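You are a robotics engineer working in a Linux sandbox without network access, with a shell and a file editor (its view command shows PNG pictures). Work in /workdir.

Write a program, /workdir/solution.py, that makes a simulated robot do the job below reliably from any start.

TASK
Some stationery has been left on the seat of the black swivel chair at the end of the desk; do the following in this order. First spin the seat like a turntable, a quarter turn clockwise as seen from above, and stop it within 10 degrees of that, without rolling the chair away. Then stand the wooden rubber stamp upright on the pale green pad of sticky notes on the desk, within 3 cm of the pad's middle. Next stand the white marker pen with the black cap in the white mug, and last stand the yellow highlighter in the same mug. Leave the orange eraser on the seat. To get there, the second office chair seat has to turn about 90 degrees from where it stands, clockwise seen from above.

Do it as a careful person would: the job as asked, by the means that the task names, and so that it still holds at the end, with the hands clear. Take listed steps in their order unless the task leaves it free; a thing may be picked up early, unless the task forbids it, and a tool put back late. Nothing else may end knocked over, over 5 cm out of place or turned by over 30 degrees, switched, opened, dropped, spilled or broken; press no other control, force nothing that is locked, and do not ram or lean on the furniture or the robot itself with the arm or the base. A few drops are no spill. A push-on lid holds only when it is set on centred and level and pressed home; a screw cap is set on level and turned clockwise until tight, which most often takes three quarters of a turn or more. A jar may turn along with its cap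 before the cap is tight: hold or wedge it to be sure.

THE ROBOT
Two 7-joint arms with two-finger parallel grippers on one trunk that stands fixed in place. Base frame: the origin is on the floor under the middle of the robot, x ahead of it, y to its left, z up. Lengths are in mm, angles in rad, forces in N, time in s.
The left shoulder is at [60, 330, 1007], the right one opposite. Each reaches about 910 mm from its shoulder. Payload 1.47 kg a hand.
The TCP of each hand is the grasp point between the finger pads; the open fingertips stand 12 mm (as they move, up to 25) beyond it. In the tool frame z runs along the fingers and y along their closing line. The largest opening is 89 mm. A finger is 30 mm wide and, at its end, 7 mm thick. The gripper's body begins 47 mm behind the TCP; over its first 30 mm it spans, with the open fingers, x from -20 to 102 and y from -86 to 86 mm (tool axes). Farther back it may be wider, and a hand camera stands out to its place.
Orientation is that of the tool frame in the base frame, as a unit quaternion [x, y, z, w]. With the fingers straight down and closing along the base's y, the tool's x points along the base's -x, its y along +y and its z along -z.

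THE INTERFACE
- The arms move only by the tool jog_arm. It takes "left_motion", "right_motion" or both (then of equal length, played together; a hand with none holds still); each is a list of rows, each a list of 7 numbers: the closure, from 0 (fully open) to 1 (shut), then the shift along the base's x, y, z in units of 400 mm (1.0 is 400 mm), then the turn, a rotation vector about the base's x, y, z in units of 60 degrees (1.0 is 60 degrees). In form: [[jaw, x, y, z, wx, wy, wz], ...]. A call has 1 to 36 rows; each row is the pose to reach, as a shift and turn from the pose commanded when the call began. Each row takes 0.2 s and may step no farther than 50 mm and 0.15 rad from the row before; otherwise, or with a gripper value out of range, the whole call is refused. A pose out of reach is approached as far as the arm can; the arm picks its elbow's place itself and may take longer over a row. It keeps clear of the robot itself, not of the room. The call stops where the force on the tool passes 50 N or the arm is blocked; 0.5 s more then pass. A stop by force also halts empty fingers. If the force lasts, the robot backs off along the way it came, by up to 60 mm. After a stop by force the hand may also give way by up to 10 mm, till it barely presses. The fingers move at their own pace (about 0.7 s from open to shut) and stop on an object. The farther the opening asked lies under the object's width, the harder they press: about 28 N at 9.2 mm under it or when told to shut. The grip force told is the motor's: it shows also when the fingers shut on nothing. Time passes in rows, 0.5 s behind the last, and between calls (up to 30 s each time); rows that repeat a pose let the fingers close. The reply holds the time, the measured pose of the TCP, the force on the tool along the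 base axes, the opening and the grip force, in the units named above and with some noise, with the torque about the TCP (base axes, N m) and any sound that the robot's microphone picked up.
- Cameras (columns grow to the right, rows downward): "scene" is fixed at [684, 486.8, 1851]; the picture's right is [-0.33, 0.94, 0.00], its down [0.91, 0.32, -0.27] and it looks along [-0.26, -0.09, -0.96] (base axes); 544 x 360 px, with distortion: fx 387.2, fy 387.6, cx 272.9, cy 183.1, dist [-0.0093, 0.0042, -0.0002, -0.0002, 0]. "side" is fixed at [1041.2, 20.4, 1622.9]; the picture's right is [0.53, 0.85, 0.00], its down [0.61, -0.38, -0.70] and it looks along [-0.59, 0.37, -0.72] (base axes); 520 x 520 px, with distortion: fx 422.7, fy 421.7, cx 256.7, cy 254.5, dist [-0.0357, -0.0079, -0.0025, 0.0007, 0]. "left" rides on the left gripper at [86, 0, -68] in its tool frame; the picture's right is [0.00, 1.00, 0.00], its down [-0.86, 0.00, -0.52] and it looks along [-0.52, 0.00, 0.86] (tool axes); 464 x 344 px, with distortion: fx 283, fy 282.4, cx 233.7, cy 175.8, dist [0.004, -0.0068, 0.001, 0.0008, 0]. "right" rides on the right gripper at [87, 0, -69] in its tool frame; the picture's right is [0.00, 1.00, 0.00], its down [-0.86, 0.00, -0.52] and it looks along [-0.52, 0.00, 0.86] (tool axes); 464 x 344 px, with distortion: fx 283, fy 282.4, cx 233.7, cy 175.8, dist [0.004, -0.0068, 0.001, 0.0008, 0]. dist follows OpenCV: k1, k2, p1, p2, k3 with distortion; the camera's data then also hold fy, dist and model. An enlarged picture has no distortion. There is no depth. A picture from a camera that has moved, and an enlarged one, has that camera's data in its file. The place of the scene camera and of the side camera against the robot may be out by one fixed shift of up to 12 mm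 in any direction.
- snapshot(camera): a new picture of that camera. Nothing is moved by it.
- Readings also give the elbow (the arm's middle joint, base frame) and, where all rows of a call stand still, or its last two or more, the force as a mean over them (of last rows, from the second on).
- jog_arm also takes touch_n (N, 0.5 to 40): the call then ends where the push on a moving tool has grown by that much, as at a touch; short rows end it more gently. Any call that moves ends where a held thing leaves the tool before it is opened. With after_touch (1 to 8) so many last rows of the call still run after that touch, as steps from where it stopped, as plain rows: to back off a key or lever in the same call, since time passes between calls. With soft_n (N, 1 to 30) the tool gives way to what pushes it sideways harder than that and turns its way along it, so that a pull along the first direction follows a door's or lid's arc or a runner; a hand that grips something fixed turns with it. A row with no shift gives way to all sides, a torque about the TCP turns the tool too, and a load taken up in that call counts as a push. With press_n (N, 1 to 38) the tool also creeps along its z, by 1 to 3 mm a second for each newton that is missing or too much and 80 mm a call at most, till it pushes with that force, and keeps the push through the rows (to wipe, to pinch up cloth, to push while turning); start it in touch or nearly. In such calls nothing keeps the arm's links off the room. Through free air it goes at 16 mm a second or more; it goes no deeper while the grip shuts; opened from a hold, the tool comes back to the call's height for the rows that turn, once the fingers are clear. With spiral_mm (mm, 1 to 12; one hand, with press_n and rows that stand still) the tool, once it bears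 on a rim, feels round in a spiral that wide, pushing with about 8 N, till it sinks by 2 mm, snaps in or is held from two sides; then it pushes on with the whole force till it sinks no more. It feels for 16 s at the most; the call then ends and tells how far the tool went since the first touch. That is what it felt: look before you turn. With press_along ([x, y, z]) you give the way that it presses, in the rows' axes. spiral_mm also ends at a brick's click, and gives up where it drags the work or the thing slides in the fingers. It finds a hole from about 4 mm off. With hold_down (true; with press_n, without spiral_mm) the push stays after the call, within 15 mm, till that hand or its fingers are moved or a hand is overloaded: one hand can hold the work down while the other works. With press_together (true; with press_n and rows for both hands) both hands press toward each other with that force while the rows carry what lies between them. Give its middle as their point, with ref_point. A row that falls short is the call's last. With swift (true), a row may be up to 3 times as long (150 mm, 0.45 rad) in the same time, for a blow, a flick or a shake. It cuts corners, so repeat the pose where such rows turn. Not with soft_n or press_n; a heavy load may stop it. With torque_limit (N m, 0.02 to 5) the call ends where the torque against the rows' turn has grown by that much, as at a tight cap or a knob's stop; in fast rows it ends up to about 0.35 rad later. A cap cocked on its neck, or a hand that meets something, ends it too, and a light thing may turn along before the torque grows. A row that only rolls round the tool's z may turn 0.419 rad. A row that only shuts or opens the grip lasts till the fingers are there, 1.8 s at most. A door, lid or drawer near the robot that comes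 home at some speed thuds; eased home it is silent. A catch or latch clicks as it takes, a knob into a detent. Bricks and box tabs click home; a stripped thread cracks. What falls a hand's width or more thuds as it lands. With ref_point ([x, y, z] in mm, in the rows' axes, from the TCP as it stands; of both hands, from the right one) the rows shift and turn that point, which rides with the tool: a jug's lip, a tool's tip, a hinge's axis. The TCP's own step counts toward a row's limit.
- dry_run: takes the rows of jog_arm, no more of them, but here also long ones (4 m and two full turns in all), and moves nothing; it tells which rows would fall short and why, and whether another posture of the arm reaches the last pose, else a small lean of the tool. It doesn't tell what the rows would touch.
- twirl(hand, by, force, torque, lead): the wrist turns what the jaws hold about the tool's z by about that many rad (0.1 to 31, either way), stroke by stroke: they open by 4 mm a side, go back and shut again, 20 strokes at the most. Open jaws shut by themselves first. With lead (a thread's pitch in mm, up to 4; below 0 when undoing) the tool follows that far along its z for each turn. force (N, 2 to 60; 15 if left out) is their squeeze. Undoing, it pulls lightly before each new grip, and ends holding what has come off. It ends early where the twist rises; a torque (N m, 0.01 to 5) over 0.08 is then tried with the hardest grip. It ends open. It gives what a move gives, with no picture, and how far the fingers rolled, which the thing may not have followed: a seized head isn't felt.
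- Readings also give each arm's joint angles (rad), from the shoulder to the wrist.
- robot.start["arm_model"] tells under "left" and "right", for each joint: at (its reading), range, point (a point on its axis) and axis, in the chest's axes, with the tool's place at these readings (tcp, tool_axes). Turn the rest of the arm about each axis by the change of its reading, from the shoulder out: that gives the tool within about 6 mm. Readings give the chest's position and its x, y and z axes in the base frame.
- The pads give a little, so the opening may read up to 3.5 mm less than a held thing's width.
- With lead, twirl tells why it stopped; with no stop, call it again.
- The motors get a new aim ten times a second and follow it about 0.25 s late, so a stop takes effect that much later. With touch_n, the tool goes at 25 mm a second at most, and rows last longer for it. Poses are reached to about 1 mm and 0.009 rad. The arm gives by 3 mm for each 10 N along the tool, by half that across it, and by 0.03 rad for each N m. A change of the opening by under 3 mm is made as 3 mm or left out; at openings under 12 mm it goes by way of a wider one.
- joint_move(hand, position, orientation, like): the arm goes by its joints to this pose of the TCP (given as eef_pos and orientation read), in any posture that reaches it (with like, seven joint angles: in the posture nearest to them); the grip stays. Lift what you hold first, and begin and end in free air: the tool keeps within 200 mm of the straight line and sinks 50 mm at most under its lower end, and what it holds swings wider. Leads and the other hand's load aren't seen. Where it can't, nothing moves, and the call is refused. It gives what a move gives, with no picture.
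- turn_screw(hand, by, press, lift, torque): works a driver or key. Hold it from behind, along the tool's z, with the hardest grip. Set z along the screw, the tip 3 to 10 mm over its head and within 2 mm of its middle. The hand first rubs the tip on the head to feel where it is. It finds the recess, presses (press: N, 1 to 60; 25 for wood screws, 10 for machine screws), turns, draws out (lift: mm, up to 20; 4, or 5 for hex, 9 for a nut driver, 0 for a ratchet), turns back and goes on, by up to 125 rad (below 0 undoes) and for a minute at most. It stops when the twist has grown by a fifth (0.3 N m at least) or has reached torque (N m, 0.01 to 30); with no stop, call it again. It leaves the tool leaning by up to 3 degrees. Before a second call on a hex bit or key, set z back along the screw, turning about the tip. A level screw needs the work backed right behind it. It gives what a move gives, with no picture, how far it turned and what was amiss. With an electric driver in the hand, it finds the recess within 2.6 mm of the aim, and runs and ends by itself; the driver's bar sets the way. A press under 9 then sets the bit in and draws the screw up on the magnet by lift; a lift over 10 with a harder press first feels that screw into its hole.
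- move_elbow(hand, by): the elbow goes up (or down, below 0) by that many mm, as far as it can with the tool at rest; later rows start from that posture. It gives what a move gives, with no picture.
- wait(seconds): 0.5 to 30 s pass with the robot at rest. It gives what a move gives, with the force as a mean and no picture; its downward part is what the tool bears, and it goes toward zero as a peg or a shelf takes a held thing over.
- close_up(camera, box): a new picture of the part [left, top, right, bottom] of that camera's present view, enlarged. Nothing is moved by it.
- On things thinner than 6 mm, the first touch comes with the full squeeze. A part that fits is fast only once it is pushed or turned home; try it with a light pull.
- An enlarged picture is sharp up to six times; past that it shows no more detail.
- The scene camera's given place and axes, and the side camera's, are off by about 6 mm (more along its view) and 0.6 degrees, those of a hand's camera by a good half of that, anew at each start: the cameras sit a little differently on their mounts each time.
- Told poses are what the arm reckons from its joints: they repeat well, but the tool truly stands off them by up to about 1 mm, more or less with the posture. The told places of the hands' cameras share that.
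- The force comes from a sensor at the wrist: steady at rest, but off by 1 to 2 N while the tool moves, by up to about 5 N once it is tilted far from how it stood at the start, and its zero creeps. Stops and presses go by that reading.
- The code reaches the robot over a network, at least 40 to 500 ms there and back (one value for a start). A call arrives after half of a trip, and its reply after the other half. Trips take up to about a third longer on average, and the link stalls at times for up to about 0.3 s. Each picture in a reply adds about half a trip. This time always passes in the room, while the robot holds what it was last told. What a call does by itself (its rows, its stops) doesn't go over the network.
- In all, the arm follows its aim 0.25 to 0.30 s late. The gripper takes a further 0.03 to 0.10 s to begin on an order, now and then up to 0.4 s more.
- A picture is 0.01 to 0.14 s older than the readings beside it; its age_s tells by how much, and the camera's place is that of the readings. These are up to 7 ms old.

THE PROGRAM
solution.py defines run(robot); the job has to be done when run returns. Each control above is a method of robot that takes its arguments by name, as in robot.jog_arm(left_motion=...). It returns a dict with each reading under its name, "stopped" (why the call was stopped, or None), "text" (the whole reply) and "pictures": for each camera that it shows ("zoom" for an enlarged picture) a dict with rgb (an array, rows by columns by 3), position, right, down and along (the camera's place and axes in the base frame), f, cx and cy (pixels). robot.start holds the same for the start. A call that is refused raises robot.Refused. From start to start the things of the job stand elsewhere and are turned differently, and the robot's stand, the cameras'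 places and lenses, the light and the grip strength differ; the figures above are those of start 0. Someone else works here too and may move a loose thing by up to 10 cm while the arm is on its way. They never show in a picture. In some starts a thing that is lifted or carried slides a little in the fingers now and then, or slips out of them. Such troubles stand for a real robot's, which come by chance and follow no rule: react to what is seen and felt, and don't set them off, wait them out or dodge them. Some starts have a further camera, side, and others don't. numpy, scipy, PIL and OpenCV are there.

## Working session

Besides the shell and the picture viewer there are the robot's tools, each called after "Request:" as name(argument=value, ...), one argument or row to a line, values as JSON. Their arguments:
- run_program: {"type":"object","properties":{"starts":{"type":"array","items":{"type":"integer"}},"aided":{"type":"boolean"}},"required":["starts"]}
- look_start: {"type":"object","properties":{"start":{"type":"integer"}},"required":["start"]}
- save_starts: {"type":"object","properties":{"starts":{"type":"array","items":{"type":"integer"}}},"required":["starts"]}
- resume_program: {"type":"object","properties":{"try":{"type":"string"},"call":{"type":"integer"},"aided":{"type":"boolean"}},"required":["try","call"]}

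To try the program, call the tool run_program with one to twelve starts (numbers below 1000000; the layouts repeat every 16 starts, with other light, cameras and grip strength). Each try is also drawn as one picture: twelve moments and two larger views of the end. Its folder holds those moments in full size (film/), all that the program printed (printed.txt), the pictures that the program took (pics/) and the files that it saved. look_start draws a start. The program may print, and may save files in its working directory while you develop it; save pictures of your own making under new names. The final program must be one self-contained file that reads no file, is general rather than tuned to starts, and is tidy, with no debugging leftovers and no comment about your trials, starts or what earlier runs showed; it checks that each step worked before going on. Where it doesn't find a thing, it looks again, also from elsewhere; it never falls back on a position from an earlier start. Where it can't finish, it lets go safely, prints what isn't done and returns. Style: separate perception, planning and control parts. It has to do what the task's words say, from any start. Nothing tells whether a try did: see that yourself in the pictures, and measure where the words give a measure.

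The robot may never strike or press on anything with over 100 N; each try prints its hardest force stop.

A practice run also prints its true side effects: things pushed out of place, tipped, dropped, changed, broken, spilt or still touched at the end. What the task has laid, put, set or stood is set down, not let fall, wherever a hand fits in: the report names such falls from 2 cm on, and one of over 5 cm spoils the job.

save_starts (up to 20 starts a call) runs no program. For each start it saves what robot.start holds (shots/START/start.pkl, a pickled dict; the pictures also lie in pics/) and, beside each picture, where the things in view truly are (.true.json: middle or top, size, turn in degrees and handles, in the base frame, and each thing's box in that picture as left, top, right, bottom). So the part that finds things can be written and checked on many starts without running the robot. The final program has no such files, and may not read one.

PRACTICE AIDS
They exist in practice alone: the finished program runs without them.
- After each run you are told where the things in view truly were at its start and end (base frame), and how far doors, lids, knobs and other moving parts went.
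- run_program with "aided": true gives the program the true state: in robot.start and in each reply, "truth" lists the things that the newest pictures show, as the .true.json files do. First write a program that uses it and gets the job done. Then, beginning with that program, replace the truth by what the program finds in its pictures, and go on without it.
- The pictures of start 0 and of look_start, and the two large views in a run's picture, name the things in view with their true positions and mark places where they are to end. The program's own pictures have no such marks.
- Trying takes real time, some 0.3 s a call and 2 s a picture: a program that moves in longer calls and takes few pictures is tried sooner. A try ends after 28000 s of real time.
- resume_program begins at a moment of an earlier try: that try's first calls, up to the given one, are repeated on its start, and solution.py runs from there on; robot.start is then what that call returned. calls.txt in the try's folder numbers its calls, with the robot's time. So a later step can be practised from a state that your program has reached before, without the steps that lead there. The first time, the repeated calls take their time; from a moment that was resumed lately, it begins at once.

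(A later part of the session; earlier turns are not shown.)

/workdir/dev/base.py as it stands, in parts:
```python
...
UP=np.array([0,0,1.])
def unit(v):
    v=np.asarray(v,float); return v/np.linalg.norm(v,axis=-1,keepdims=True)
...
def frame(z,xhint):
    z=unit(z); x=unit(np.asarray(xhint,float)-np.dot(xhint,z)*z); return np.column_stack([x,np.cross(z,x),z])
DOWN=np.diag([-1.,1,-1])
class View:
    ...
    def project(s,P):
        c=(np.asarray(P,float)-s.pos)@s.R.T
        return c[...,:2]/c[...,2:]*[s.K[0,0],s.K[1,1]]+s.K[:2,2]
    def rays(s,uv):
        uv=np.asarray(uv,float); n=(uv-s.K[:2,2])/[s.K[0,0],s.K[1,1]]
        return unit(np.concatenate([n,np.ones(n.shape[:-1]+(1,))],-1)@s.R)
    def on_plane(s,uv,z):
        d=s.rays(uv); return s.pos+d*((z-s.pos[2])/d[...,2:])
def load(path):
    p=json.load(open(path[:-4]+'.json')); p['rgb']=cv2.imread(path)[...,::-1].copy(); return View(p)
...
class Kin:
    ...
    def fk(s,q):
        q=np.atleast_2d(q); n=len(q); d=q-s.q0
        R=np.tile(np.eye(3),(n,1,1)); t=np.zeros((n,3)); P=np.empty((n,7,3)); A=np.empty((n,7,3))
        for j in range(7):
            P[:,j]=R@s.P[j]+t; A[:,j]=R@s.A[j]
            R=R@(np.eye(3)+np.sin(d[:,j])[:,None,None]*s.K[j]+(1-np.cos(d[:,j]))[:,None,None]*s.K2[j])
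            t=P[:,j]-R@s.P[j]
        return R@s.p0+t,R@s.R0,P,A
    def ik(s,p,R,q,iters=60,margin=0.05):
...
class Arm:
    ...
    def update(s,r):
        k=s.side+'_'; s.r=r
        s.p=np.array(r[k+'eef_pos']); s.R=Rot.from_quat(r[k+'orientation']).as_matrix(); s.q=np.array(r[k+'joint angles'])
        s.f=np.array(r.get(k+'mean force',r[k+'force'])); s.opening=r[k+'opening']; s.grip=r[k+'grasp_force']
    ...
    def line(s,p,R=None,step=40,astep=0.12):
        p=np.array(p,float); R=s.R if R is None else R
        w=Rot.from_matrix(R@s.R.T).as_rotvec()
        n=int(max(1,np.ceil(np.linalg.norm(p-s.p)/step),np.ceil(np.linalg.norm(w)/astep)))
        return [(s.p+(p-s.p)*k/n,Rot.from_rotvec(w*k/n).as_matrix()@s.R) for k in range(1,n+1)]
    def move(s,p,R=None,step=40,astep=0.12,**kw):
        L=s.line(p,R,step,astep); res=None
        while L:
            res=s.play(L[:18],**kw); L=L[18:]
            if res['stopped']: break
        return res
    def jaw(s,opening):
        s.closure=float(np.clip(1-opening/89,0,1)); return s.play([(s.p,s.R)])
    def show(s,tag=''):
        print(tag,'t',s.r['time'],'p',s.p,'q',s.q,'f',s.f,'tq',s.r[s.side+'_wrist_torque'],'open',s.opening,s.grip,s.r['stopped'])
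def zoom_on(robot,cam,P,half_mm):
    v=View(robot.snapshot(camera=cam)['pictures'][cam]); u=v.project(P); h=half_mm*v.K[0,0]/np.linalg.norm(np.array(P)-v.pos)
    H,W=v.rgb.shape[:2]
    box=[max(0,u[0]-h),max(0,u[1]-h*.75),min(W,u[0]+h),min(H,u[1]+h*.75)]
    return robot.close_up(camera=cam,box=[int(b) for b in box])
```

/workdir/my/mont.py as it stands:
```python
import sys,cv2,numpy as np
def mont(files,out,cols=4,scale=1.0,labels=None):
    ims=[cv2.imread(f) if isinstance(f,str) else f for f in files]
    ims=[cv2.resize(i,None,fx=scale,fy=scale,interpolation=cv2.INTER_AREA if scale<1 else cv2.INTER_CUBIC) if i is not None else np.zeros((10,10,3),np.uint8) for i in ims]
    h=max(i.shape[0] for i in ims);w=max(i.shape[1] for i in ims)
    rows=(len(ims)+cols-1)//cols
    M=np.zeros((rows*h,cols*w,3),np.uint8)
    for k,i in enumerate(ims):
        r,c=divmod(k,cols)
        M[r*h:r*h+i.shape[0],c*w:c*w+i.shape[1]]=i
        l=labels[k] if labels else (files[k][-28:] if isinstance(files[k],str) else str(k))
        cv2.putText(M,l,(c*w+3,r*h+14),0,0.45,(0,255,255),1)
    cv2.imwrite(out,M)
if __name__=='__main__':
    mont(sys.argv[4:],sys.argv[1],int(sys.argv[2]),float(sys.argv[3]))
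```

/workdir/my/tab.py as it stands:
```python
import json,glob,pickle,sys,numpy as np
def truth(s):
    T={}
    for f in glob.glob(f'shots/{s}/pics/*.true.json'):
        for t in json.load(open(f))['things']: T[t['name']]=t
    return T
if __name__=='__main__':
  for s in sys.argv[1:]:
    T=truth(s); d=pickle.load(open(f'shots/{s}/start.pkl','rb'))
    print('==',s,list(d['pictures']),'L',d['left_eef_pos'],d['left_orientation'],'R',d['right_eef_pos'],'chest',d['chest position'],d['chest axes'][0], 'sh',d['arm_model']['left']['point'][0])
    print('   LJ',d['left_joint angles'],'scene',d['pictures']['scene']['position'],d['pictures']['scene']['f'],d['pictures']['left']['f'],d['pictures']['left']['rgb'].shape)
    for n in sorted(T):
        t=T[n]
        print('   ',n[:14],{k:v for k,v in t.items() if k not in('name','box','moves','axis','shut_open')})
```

Request:
run_program(
  starts=[0],
  aided=true,
)

```text
start 0: the program crashed; ended at 4 s after 10 calls; force stops 0; side effects: none; picture: runs/003_start0/film.png
truly, at the start (base frame, mm): second office chair seat middle [500.0, 550.0, 591.0], turned to 90.0 degrees (shut 0.0, open 90.0); rubber stamp middle [663.0, 439.0, 505.0], turned -90.0 degrees; sticky notes middle [463.0, 28.0, 755.0], turned 25.0 degrees; marker pen middle [356.0, 414.0, 475.0], turned -136.0 degrees; mug middle [626.0, 23.0, 797.0], turned -27.0 degrees; highlighter middle [375.0, 262.0, 474.0], turned -118.0 degrees
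truly, at the end (base frame, mm): second office chair seat middle [500.0, 550.0, 591.0], turned to 90.0 degrees (shut 0.0, open 90.0); rubber stamp middle [663.0, 439.0, 505.0], turned -90.0 degrees; sticky notes middle [463.0, 28.0, 755.0], turned 25.0 degrees; marker pen middle [356.0, 414.0, 475.0], turned -136.0 degrees; mug middle [626.0, 23.0, 797.0], turned -27.0 degrees; highlighter middle [375.0, 262.0, 474.0], turned -118.0 degrees
truly, parts that move: second office chair seat turns from 0 (shut) to 90 (open) degrees: 90 at the start, 90 to 90 on the way, 90 at the end
L t 3.4 p [ 449.5  350.3 1100. ] q [-0.492 -0.316  0.363  1.957  0.108  1.482  2.985] f [-0.4  0.2  0.1] tq [-0.02, -0.05, 0.0] open 88.8 0.2 None
[ 450.          -27.41934911 1218.69379877] [False] [[ 2.90907404 -1.90054088 -0.35473253  1.90211463 -1.47552839  1.7807504
  -3.00433   ]]
Traceback (most recent call last):
  File "solution.py", line 105, in run
    r=robot.joint_move(hand='right',position=p.tolist(),orientation=Rot.from_matrix(R).as_quat().tolist()); Rr.update(r); Rr.show('R')
Refused: it found no way there; nothing moved
```

```bash
cd /workdir; cat > dev/x1.py <<'E'
def run(robot):
    L=Arm(robot,'left'); Rr=Arm(robot,'right')
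    S=View(robot.start['pictures']['side'])
    # left hand side-on to the side camera
    P=np.array([520,330,1050.]); d=unit(P-S.pos)
    z=unit(np.cross(np.cross(d,-UP),d)); R1=frame(z,np.cross(d,z))
    R2=frame(z,-d); R3=frame(z,-np.cross(d,z))
    for R in (R3,R2):
        try:
            r=robot.joint_move(hand='left',position=P.tolist(),orientation=Rot.from_matrix(R).as_quat().tolist()); L.update(r); L.show('L'); print(L.R)
        except robot.Refused as e: print(e); continue
        zoom_on(robot,'side',P-z*130,260)
        for o in (89,45,18):
            L.jaw(o); zoom_on(robot,'side',P-z*50,130)
        L.jaw(89)
    r=robot.joint_move(hand='left',position=[450,400,1100],orientation=[0,1,0,0]); L.update(r)
    Rr.move([480,0,1000])
    zoom_on(robot,'right',[626,23,800],90); zoom_on(robot,'right',[463,28,760],90)
    L.move([480,420,760]); L.show('L')
    robot.snapshot(camera='left')
    zoom_on(robot,'left',[663,439,505],70)
    L.move([400,370,850]); L.show('L')
    zoom_on(robot,'left',[356,414,475],100); zoom_on(robot,'left',[375,262,474],100)
    zoom_on(robot,'side',[663,439,505],100)
    # touch the seat
    L.move([500,350,700]); L.jaw(0); L.move([500,350,520]); L.show('above')
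    L.move([500,350,470],step=5,touch_n=4); L.show('touch closed'); 
    L.move([500,350,520]); L.jaw(45); L.move([500,350,470],step=5,touch_n=4); L.show('touch 45'); 
    L.move([500,350,520]); L.jaw(89); L.move([500,350,460],step=5,touch_n=4); L.show('touch open'); 
    L.move([500,350,800])
E
cat dev/base.py dev/x1.py > solution.py; python3 my/mont.py my/m1.png 4 0.9 runs/003_start0/pics/*zoom.png
```

```text
(no output)
```

Request:
run_program(
  starts=[0],
  aided=true,
)

```text
start 0: the program ran to its end; ended at 49 s after 54 calls; force stops 0; side effects: none; picture: runs/004_start0/film.png
truly, at the start (base frame, mm): second office chair seat middle [500.0, 550.0, 591.0], turned to 90.0 degrees (shut 0.0, open 90.0); rubber stamp middle [663.0, 439.0, 505.0], turned -90.0 degrees; sticky notes middle [463.0, 28.0, 755.0], turned 25.0 degrees; marker pen middle [356.0, 414.0, 475.0], turned -136.0 degrees; mug middle [626.0, 23.0, 797.0], turned -27.0 degrees; highlighter middle [375.0, 262.0, 474.0], turned -118.0 degrees
truly, at the end (base frame, mm): second office chair seat middle [499.0, 550.0, 591.0], turned to 90.5 degrees (shut 0.0, open 90.0); rubber stamp middle [663.0, 440.0, 505.0], turned -90.0 degrees; sticky notes middle [463.0, 28.0, 755.0], turned 25.0 degrees; marker pen middle [356.0, 413.0, 475.0], turned -136.0 degrees; mug middle [626.0, 23.0, 797.0], turned -27.0 degrees; highlighter middle [377.0, 261.0, 474.0], turned -117.0 degrees; green bin ring middle [775.0, -204.0, 938.0], turned -90.0 degrees; eraser middle [500.0, 510.0, 472.0], turned -90.0 degrees; red bin middle [775.0, -204.0, 849.0], turned -90.0 degrees
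truly, parts that move: second office chair seat turns from 0 (shut) to 90 (open) degrees: 90 at the start, 90 to 90.5 on the way, 90.5 at the end
L t 2.6 p [ 519.8  329.8 1050.2] q [ 0.869 -0.75  -0.922  2.517 -0.351  0.48   1.19 ] f [-0.4 -0.3 -0.3] tq [-0.01, -0.09, 0.06] open 88.8 0.0 None
[[ 0.50912776  0.6259173   0.59077615]
 [ 0.86068228 -0.37332876 -0.34619596]
 [ 0.00386369  0.68472854 -0.72878797]]
L t 11.4 p [ 519.6  330.  1050.2] q [ 1.086 -0.991 -1.07   2.473 -0.803  0.632 -0.061] f [-0.7 -0.4 -0.3] tq [0.0, -0.12, 0.08] open 88.8 0.0 None
[[ 0.6218622  -0.51349277  0.59128045]
 [-0.37489181 -0.85808701 -0.35091711]
 [ 0.68756348 -0.00344411 -0.72611611]]
L t 26.8 p [480.  419.3 759. ] q [ 1.55  -1.635 -1.552  2.274 -1.606  1.625 -2.463] f [-0.1 -0.5 -0.3] tq [0.07, -0.02, 0.0] open 88.4 0.0 None
L t 28.9 p [399.3 370.3 850.3] q [ 1.436 -1.583 -1.276  2.532 -1.335  1.745 -2.299] f [ 0.1  0.1 -0.3] tq [-0.01, 0.02, 0.01] open 88.4 0.1 None
above t 35.1 p [499.8 349.7 519.5] q [ 1.916 -1.721 -2.117  1.95  -1.941  1.14  -2.293] f [-0.2 -0.2 -0.6] tq [0.02, -0.04, 0.0] open 0.0 22.8 None
stopped stopped in row 8 (left hand): the force on the tool changed by as much as was asked; the commanded pose now lies on the row's line, as far along as the tool got
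touch closed t 37.4 p [500.3 350.7 490.9] q [ 1.977 -1.719 -2.189  1.878 -1.941  1.047 -2.283] f [ 0.1 -0.2  0. ] tq [0.04, 0.0, 0.0] open 0.0 22.7 stopped in row 8 (left hand): the force on the tool changed by as much as was asked; the commanded pose now lies on the row's line, as far along as the tool got
stopped stopped in row 8 (left hand): the force on the tool changed by as much as was asked; the commanded pose now lies on the row's line, as far along as the tool got
touch 45 t 41.8 p [500.4 349.1 490.3] q [ 1.986 -1.714 -2.194  1.874 -1.937  1.037 -2.278] f [-0.3 -0.4  0.4] tq [0.07, -0.05, 0.01] open 44.9 0.1 stopped in row 8 (left hand): the force on the tool changed by as much as was asked; the commanded pose now lies on the row's line, as far along as the tool got
stopped stopped in row 10 (left hand): the force on the tool changed by as much as was asked; the commanded pose now lies on the row's line, as far along as the tool got
touch open t 46.6 p [499.9 350.6 478.8] q [ 2.    -1.726 -2.215  1.847 -1.944  1.014 -2.279] f [-0.5  0.4  1.4] tq [0.01, -0.05, 0.03] open 88.8 0.2 stopped in row 10 (left hand): the force on the tool changed by as much as was asked; the commanded pose now lies on the row's line, as far along as the tool got
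```

View /workdir/my/m1.png

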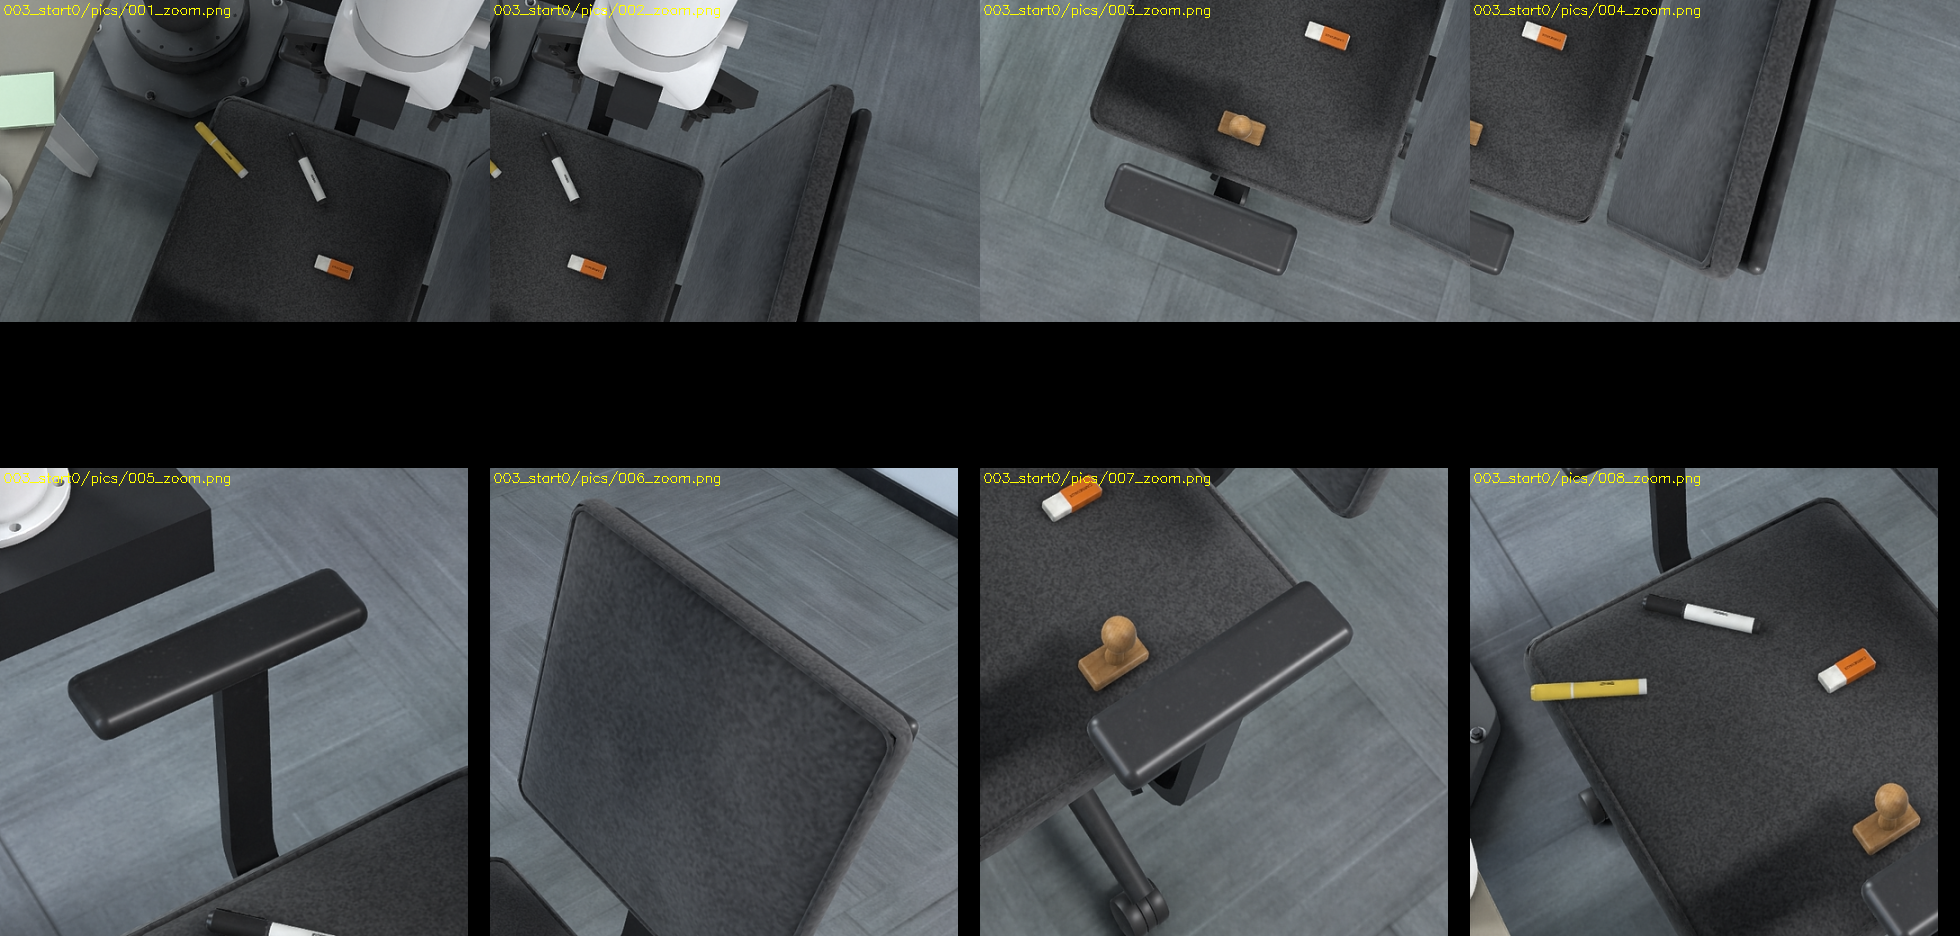

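```bash
cd /workdir; ls runs/004_start0/pics/*zoom.png | wc -l; python3 my/mont.py my/m1.png 4 0.9 $(ls runs/004_start0/pics/*zoom.png | head -8);  python3 my/mont.py my/m2.png 3 1 $(ls runs/004_start0/pics/*zoom.png | tail -6)
```

```text
14
```

View /workdir/my/m1.png

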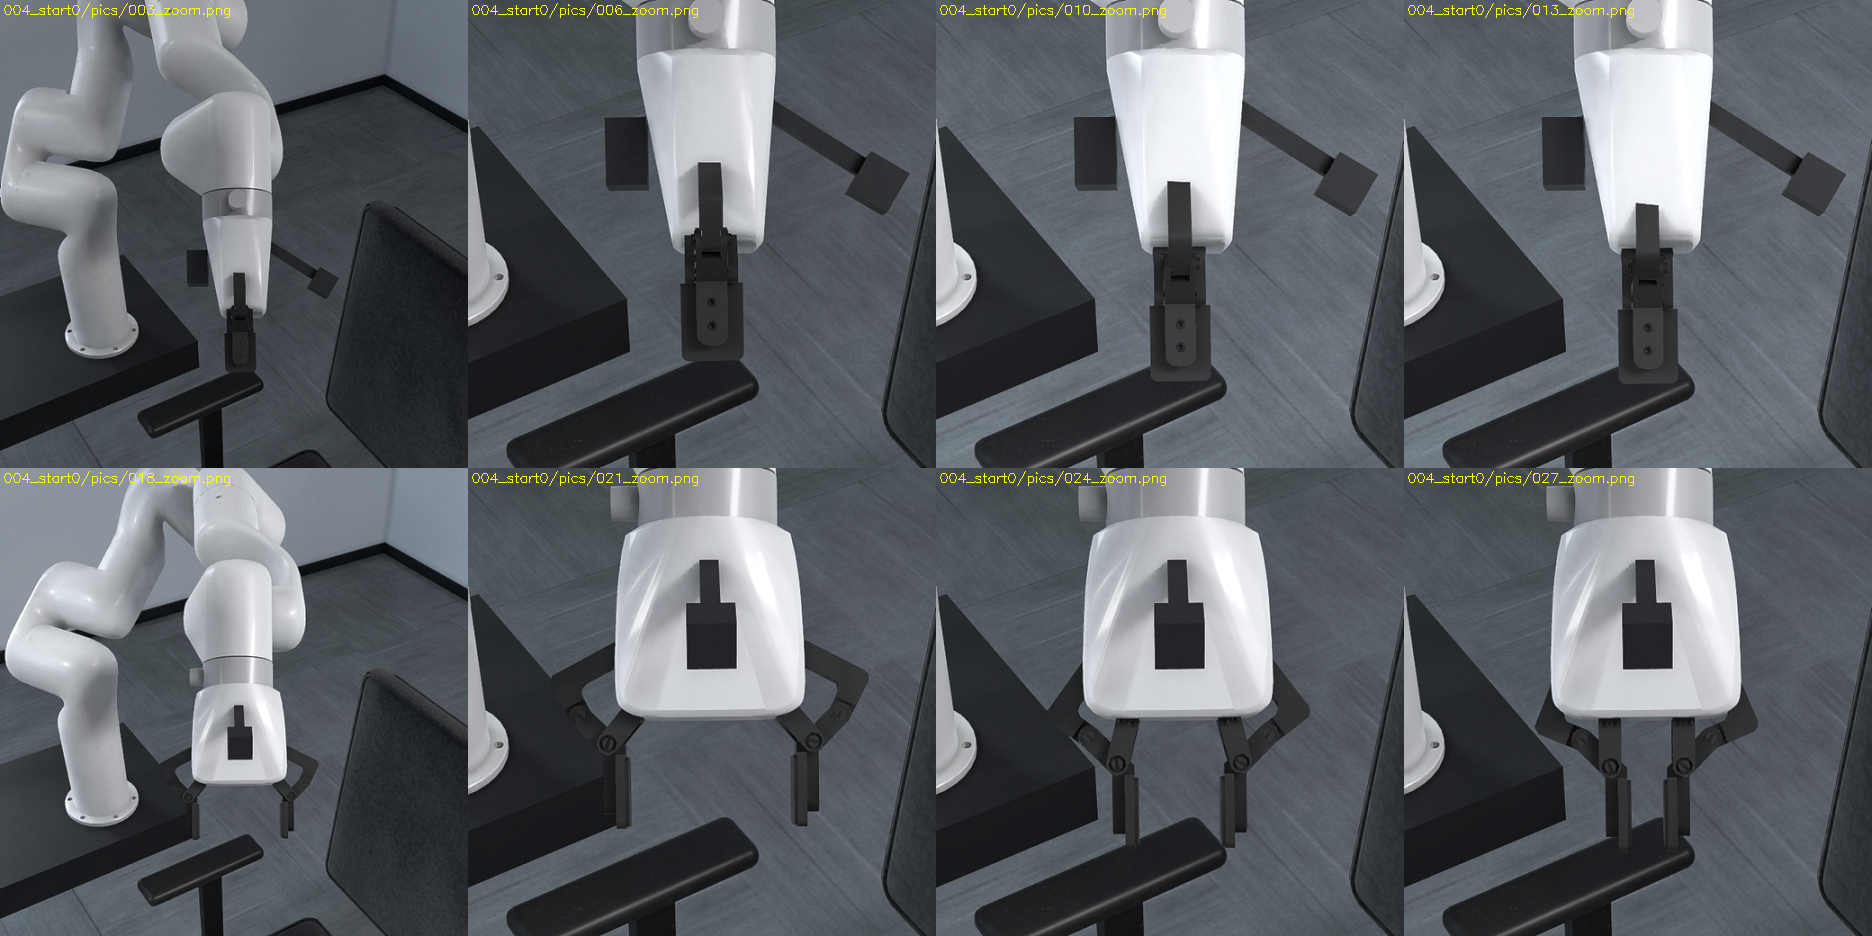

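View /workdir/my/m2.png

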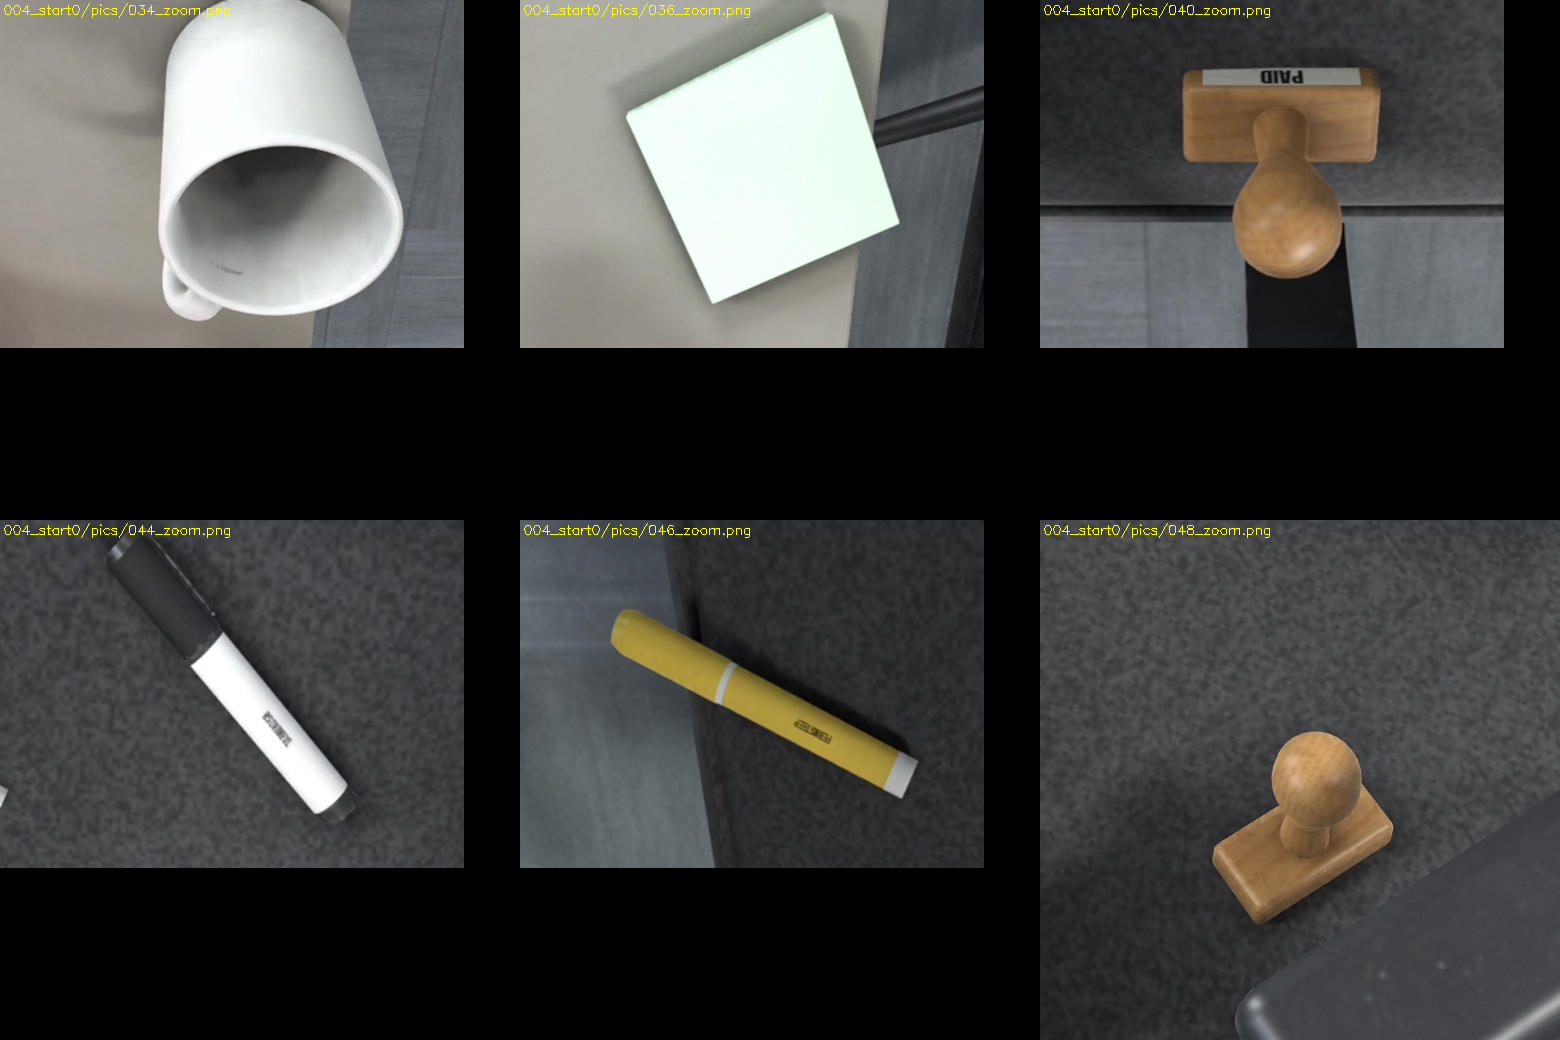

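```bash
cd /workdir/dev; cat > rect.py <<'E'
from base import *
import sys; sys.path.insert(0,'/workdir/my')
from mont import mont
def rect(v,o,a,b,ra,rb,s=1.0,grid=50,gain=1.0):
    A=np.arange(ra[0],ra[1],1/s);B=np.arange(rb[0],rb[1],1/s)
    P=np.array(o,float)+A[None,:,None]*np.array(a,float)+B[:,None,None]*np.array(b,float)
    uv=v.project(P).astype(np.float32)
    im=cv2.remap(v.rgb,uv[...,0],uv[...,1],cv2.INTER_CUBIC)[...,::-1]
    im=np.clip(im*gain,0,255).astype(np.uint8).copy(); ov=im.copy()
    for g in range(int(np.ceil(ra[0]/grid))*grid,ra[1],grid):
        x=int(round((g-ra[0])*s)); cv2.line(ov,(x,0),(x,9999),(0,255,0),1); cv2.putText(im,str(g),(x+1,im.shape[0]-4),0,.33,(0,255,255),1)
    for g in range(int(np.ceil(rb[0]/grid))*grid,rb[1],grid):
        y=int(round((g-rb[0])*s)); cv2.line(ov,(0,y),(9999,y),(0,255,0),1); cv2.putText(im,str(g),(1,y-2),0,.33,(0,255,255),1)
    return cv2.addWeighted(im,.8,ov,.2,0)
def tri(obs):
    A=np.zeros((3,3));b=np.zeros(3)
    for v,uv in obs:
        d=v.rays(uv);M=np.eye(3)-np.outer(d,d);A+=M;b+=M@v.pos
    P=np.linalg.solve(A,b); return P,[float(np.linalg.norm(np.cross(P-v.pos,v.rays(uv))).round(1)) for v,uv in obs]
E
cat > t2.py <<'E'
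from rect import *
np.set_printoptions(precision=0,suppress=True,linewidth=200)
D='../runs/004_start0/pics/'
R3=np.array([[ 0.50912776,0.6259173,0.59077615],[0.86068228,-0.37332876,-0.34619596],[0.00386369,0.68472854,-0.72878797]])
R2=np.array([[ 0.6218622,-0.51349277,0.59128045],[-0.37489181,-0.85808701,-0.35091711],[0.68756348,-0.00344411,-0.72611611]])
P=[520,330,1050]
ims=[rect(load(D+'003_zoom.png'),P,R3[:,0],R3[:,2],(-130,130),(-330,50),2,20,1.3),
rect(load(D+'018_zoom.png'),P,R2[:,1],R2[:,2],(-130,130),(-330,50),2,20,1.3),
rect(load(D+'024_zoom.png'),P,R2[:,1],R2[:,2],(-90,90),(-150,50),3,10,1.5)]
mont(ims,'../my/m1.png',3)
# chair
D='../runs/003_start0/pics/'
s1,s2,s3,s4=[load(D+f'00{i}_zoom.png') for i in (1,2,3,4)]
d5,d6,d7,d8=[load(D+f'00{i}_zoom.png') for i in (5,6,7,8)]
def px(x,y,c,r): return np.array([x-c*490,y-r*468])/.9
o=np.array([500,450,0])
for name,obs in dict(
 arm_fr_in=[(s3,px(1122,164,2,0)),(d7,px(1088,722,2,1))],
 arm_fr_out=[(s3,px(1106,203,2,0)),(d7,px(1133,780,2,1))],
 arm_re_in=[(s3,px(1297,230,2,0)),(d7,px(1305,582,2,1))],
 arm_re_out=[(s3,px(1280,272,2,0)),(d7,px(1351,628,2,1))],
 back_top_near=[(s2,px(835,90,1,0)),(d6,px(580,507,1,1))],
 back_top_far=[(s4,px(1712,265,3,0)),(d6,px(892,738,1,1))],
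 back_bot_near=[(s2,px(724,163,1,0)),(d6,px(521,790,1,1))],
 shell_near=[(s2,px(865,112,1,0)),(d6,px(615,508,1,1))],
 shell_far=[(s4,px(1760,270,3,0)),(d6,px(915,722,1,1))],
 seat_fr_near=[(s1,px(222,98,0,0)),(d8,px(1529,643,3,1))],
 seat_re_near=[(s1,px(450,172,0,0)),(d8,px(1828,499,3,1))],
 ).items():
    p,e=tri(obs); print(name,p-o,e)
print('plate',d5.on_plane(px(211,510,0,1),740))
E
python3 t2.py
```

```text
arm_fr_in [ 254. -126.  644.] [4.3, 4.3]
arm_fr_out [ 305. -125.  645.] [7.5, 7.5]
arm_re_in [255.  98. 645.] [4.1, 4.1]
arm_re_out [306.  95. 656.] [6.0, 6.0]
back_top_near [-200.  244. 1000.] [0.2, 0.2]
back_top_far [ 206.  244. 1001.] [3.2, 3.2]
back_bot_near [-212.  213.  574.] [3.2, 3.2]
shell_near [-190.  283.  991.] [0.4, 0.4]
shell_far [197. 286. 991.] [3.9, 3.9]
seat_fr_near [-222. -220.  444.] [2.5, 2.5]
seat_re_near [-234.  204.  415.] [2.5, 2.5]
plate [173. 457. 740.]
```

View /workdir/my/m1.png

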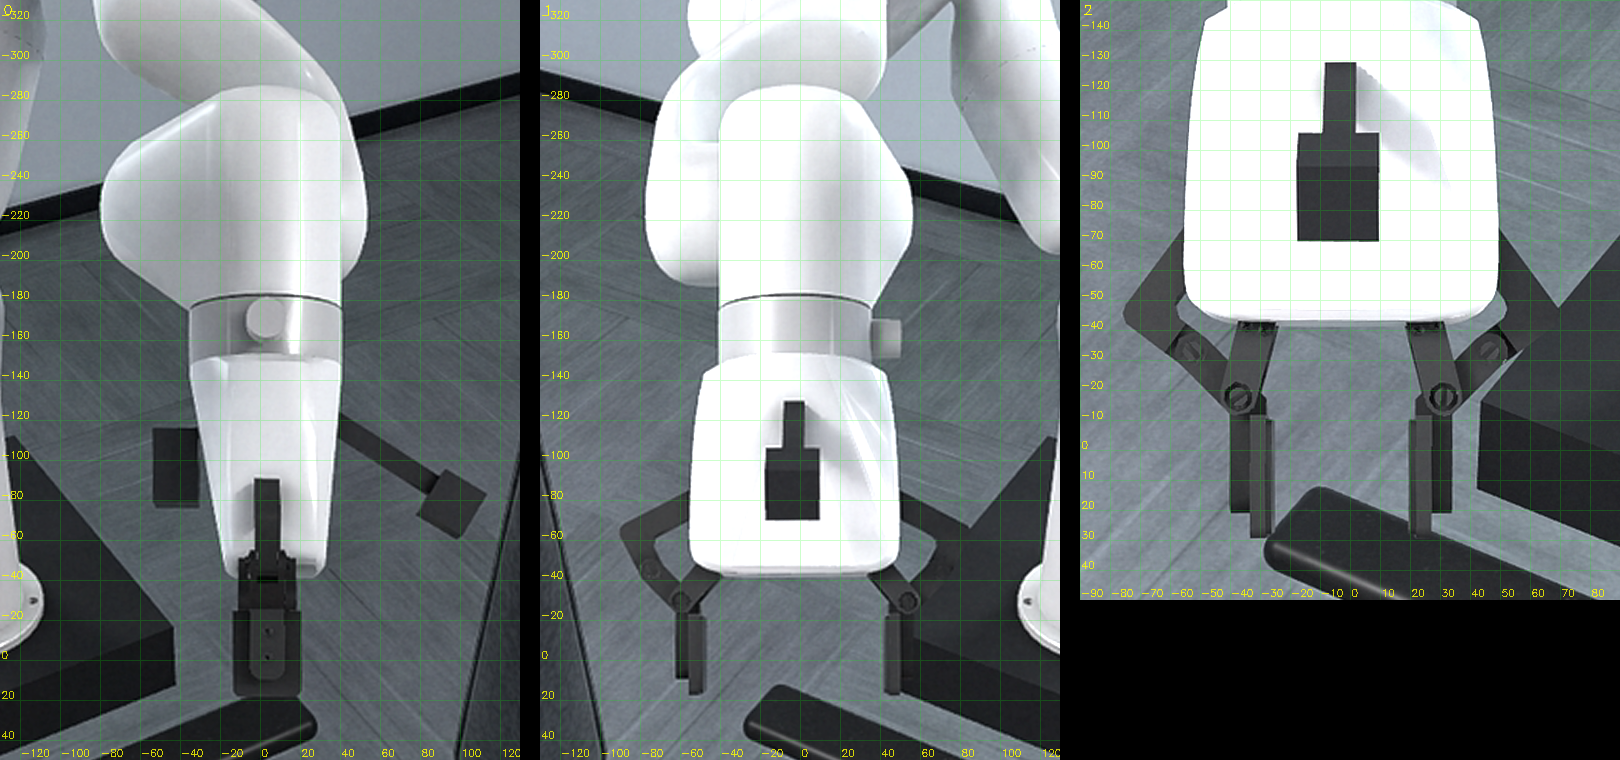

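```bash
cd /workdir/dev; cat > t3.py <<'E'
from rect import *
import sys; sys.path.insert(0,'../my')
import os; os.chdir('..')
from tab import truth
ims=[]
def avg(z,cams,ra=(-350,350),rb=(-280,330),s=0.9):
    acc=0;w=0
    for st in range(16):
        pv=np.array(truth(st)['second office chair seat']['pivot']); d=pickle.load(open(f'shots/{st}/start.pkl','rb'))
        for c in cams:
            v=View(d['pictures'][c]); A=np.arange(*ra,1/s);B=np.arange(*rb,1/s)
            P=np.stack(np.broadcast_arrays(pv[0]+A[None],pv[1]+B[:,None],z),-1)
            uv=v.project(P).astype(np.float32)
            g=np.log(v.rgb.astype(np.float32).mean(2)+5); g=cv2.GaussianBlur(g,(0,0),.7)
            m=np.hypot(cv2.Sobel(g,cv2.CV_32F,1,0),cv2.Sobel(g,cv2.CV_32F,0,1)).clip(0,1.2)
            acc=acc+cv2.remap(m,uv[...,0],uv[...,1],cv2.INTER_LINEAR); w=w+cv2.remap(np.ones_like(m),uv[...,0],uv[...,1],cv2.INTER_LINEAR)
    return acc/np.maximum(w,1),A,B
from scipy.signal import find_peaks
def peaks(pr,A):
    i,_=find_peaks(pr,prominence=0.08); return [(round(float(A[k])),round(float(pr[k]),2)) for k in i]
for z in (466,):
  for cams in (['left'],['right'],['scene']):
    m,A,B=avg(z,cams); print(z,cams,'x',peaks(m[(abs(B)>50)&(abs(B)<150)].mean(0),A)); print('    y',peaks(m[:,(abs(A)>50)&(abs(A)<150)].mean(1),B))
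for z in range(640,700,10):
    m,A,B=avg(z,['left','right','scene']); print(z,'x',[p for p in peaks(m[(abs(B)>40)&(abs(B)<90)].mean(0),A) if abs(p[0])>230]); print('    y',peaks(m[:,(abs(A)>265)&(abs(A)<295)].mean(1),B))
for z in (466,670,1005):
    m,A,B=avg(z,['left','right','scene']); ims.append(cv2.cvtColor((m*300).clip(0,255).astype(np.uint8),cv2.COLOR_GRAY2BGR))
mont(ims,'my/m1.png',3)
E
python3 t3.py
```

```text
466 ['left'] x [(-347, 0.38), (-333, 0.28), (-310, 0.5), (-297, 0.5), (-236, 0.66), (-11, 0.41), (217, 0.88)]
    y [(-226, 0.91), (-131, 0.35), (198, 1.0), (246, 0.4)]
466 ['right'] x [(-291, 0.74), (-232, 0.88), (-9, 0.48), (16, 0.49), (218, 0.96)]
    y [(-233, 1.0), (191, 0.85), (297, 0.77)]
466 ['scene'] x [(-318, 0.65), (-233, 0.61), (-103, 0.38), (-11, 0.46), (226, 0.66), (319, 0.43)]
    y [(-226, 0.79), (203, 0.68), (243, 0.39)]
640 x [(-307, 0.6), (-253, 0.67), (258, 0.73), (280, 0.6), (331, 0.51)]
    y [(-128, 0.77), (99, 0.73)]
650 x [(-307, 0.63), (-254, 0.67), (250, 0.76), (322, 0.5)]
    y [(-128, 0.8), (98, 0.71)]
660 x [(-307, 0.62), (-258, 0.73), (243, 0.76), (309, 0.54)]
    y [(-128, 0.8), (97, 0.71)]
670 x [(-317, 0.64), (-259, 0.75), (234, 0.76), (253, 0.68), (303, 0.56)]
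    y [(-127, 0.81), (94, 0.68)]
680 x [(-313, 0.69), (-256, 0.78), (231, 0.71), (243, 0.71), (292, 0.54)]
    y [(-126, 0.8), (92, 0.62)]
690 x [(-313, 0.71), (-256, 0.75), (233, 0.68), (282, 0.46)]
    y [(-124, 0.69), (90, 0.55)]
```

View /workdir/my/m1.png

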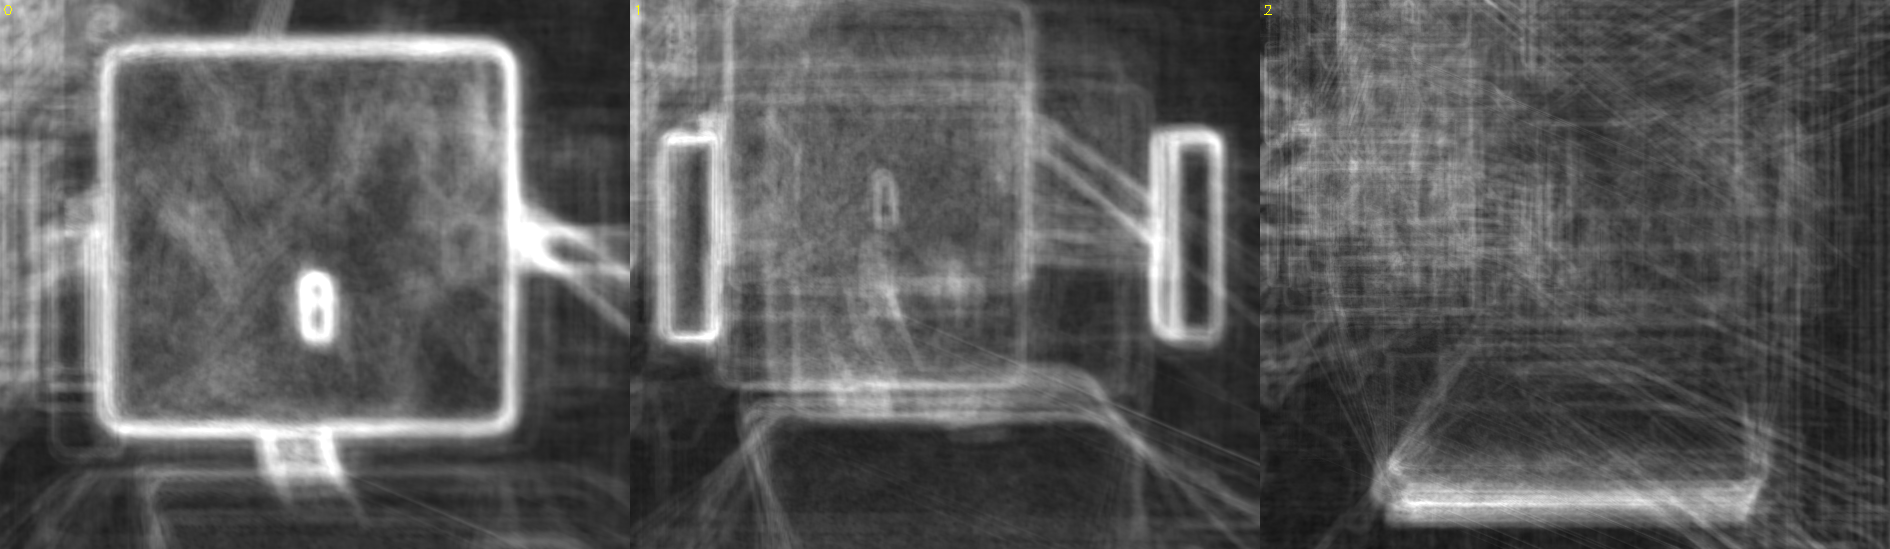

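```bash
cd /workdir; ls . dev my runs; cat > dev/t4.py <<'E'
from rect import *
import sys,os; sys.path.insert(0,'../my'); os.chdir('..')
from tab import truth
from scipy.optimize import minimize
from scipy.ndimage import map_coordinates
V=[]
for st in range(16):
    pv=np.array(truth(st)['second office chair seat']['pivot']); d=pickle.load(open(f'shots/{st}/start.pkl','rb'))
    for c in ('left','right','scene','side'):
        v=View(d['pictures'][c]); g=cv2.GaussianBlur(np.log(v.rgb.astype(np.float32).mean(2)+5),(0,0),1.0)
        V.append((v,pv*[1,1,0],g,c))
def slab(x0,x1,y0,y1,zt,zb,cam):
    pts=[];nrm=[]
    t=np.linspace(.12,.88,14)
    for (a,b,n) in (((x0,y0),(x1,y0),(0,-1)),((x1,y0),(x1,y1),(1,0)),((x1,y1),(x0,y1),(0,1)),((x0,y1),(x0,y0),(-1,0))):
        p=np.array(a)+t[:,None]*(np.array(b)-a); facing=np.dot(cam[:2]-p[0],n)>0
        pts.append(np.c_[p,np.full(len(t),zb if facing else zt)]); nrm.append(np.tile([*n,0],(len(t),1)))
    return np.concatenate(pts),np.concatenate(nrm)
def score(fn,par):
    s=0
    for v,o,g,c in V:
        P,N=fn(par,v.pos-o); a=v.project(P+o); b=v.project(P+o+N); n=unit(b-a)
        f=lambda u: map_coordinates(g,[u[:,1],u[:,0]],order=1,mode='nearest')
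        s+=np.clip(f(a+n)-f(a-n),-.3,.5).mean()
    return -s/len(V)
seat=lambda p,cam: slab(-p[0],p[0],p[1],p[2],p[3],p[4],cam)
def arms(p,cam):
    a=slab(p[0],p[1],p[2],p[3],p[4],p[5],cam); b=slab(-p[1],-p[0],p[2],p[3],p[4],p[5],cam); return np.r_[a[0],b[0]],np.r_[a[1],b[1]]
for fn,p0 in ((seat,[225,-220,198,460,430]),(arms,[252,308,-127,97,662,645])):
    p0=np.array(p0,float)
    r=minimize(lambda p:score(fn,p),p0,method='Nelder-Mead',options=dict(initial_simplex=np.r_[[p0],p0+5*np.eye(len(p0))],xatol=.2,fatol=1e-5,maxfev=400)); print(r.x.round(1),r.fun)
E
cd dev; time python3 t4.py
```

```text
.:
dev
my
pics
runs
shots
solution.py
start0

dev:
base.py
rect.py
t1.py
t2.py
t3.py
x1.py

my:
m1.png
m2.png
m3.png
mont.py
tab.py

runs:
002_start0
003_start0
004_start0
[ 230.5 -230.6  202.9  446.9  443.4] -0.17238885164260864
[ 256.9  305.1 -128.6   95.9  667.3  638.1] -0.12297705560922623
real	0m3.975s
user	0m3.775s
sys	0m0.299s
```

```bash
cd /workdir/dev; cat > t5.py <<'E'
from base import *
np.set_printoptions(precision=3,suppress=True,linewidth=200)
d=pickle.load(open('../shots/0/start.pkl','rb')); k=Kin(d,'left')
def track(q,pts):
    q=np.array(q)[None]; p=k.fk(q)[0][0]
    for t in pts:
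        for s in np.linspace(0,1,30)[1:]:
            q,ok=k.ik(p+(np.array(t)-p)*s,DOWN,q)
        p=np.array(t)
    return q[0],k.fk(q)[2][0,3]
print(track(d['left_joint angles'],[[444.8,409,1121]]),'obs [-0.545, -0.284, 0.283, 1.88, 0.077, 1.538, 2.864]')
print(track(d['left_joint angles'],[[450,350,1100]]),'obs [-0.492 -0.316  0.363  1.957  0.108  1.482  2.985]')
print(track([1.55,-1.635,-1.552,2.274,-1.606,1.625,-2.463],[[400,370,850]]),'obs 1.436,-1.583,-1.276,2.532,-1.335,1.745,-2.299')
print(track([1.436,-1.583,-1.276,2.532,-1.335,1.745,-2.299],[[500,350,700],[500,350,520]]),'obs 1.916,-1.721,-2.117,1.95,-1.941,1.14,-2.293')
print(k.fk([1.916,-1.721,-2.117,1.95,-1.941,1.14,-2.293])[2])
E
python3 t5.py
```

```text
(array([-0.55 , -0.287,  0.285,  1.881,  0.08 ,  1.537,  2.863]), array([  38.381,  299.241, 1302.262])) obs [-0.545, -0.284, 0.283, 1.88, 0.077, 1.538, 2.864]
(array([-0.5  , -0.317,  0.369,  1.958,  0.113,  1.482,  2.983]), array([  29.913,  291.879, 1300.651])) obs [-0.492 -0.316  0.363  1.957  0.108  1.482  2.985]
(array([ 1.44 , -1.582, -1.277,  2.529, -1.335,  1.747, -2.295]), array([  71.915,  627.19 , 1018.809])) obs 1.436,-1.583,-1.276,2.532,-1.335,1.745,-2.299
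(array([ 1.819, -1.879, -2.035,  1.969, -2.052,  1.291, -2.353]), array([172.684, 582.152, 895.719])) obs 1.916,-1.721,-2.117,1.95,-1.941,1.14,-2.293
[[[  60.266  329.988 1007.   ]
  [  60.266  329.988 1007.   ]
  [ 158.363  602.582  963.091]
  [ 199.181  583.528  936.088]
  [ 450.595  406.719  766.136]
  [ 450.595  406.719  766.136]
  [ 500.398  349.944  668.775]]]
```

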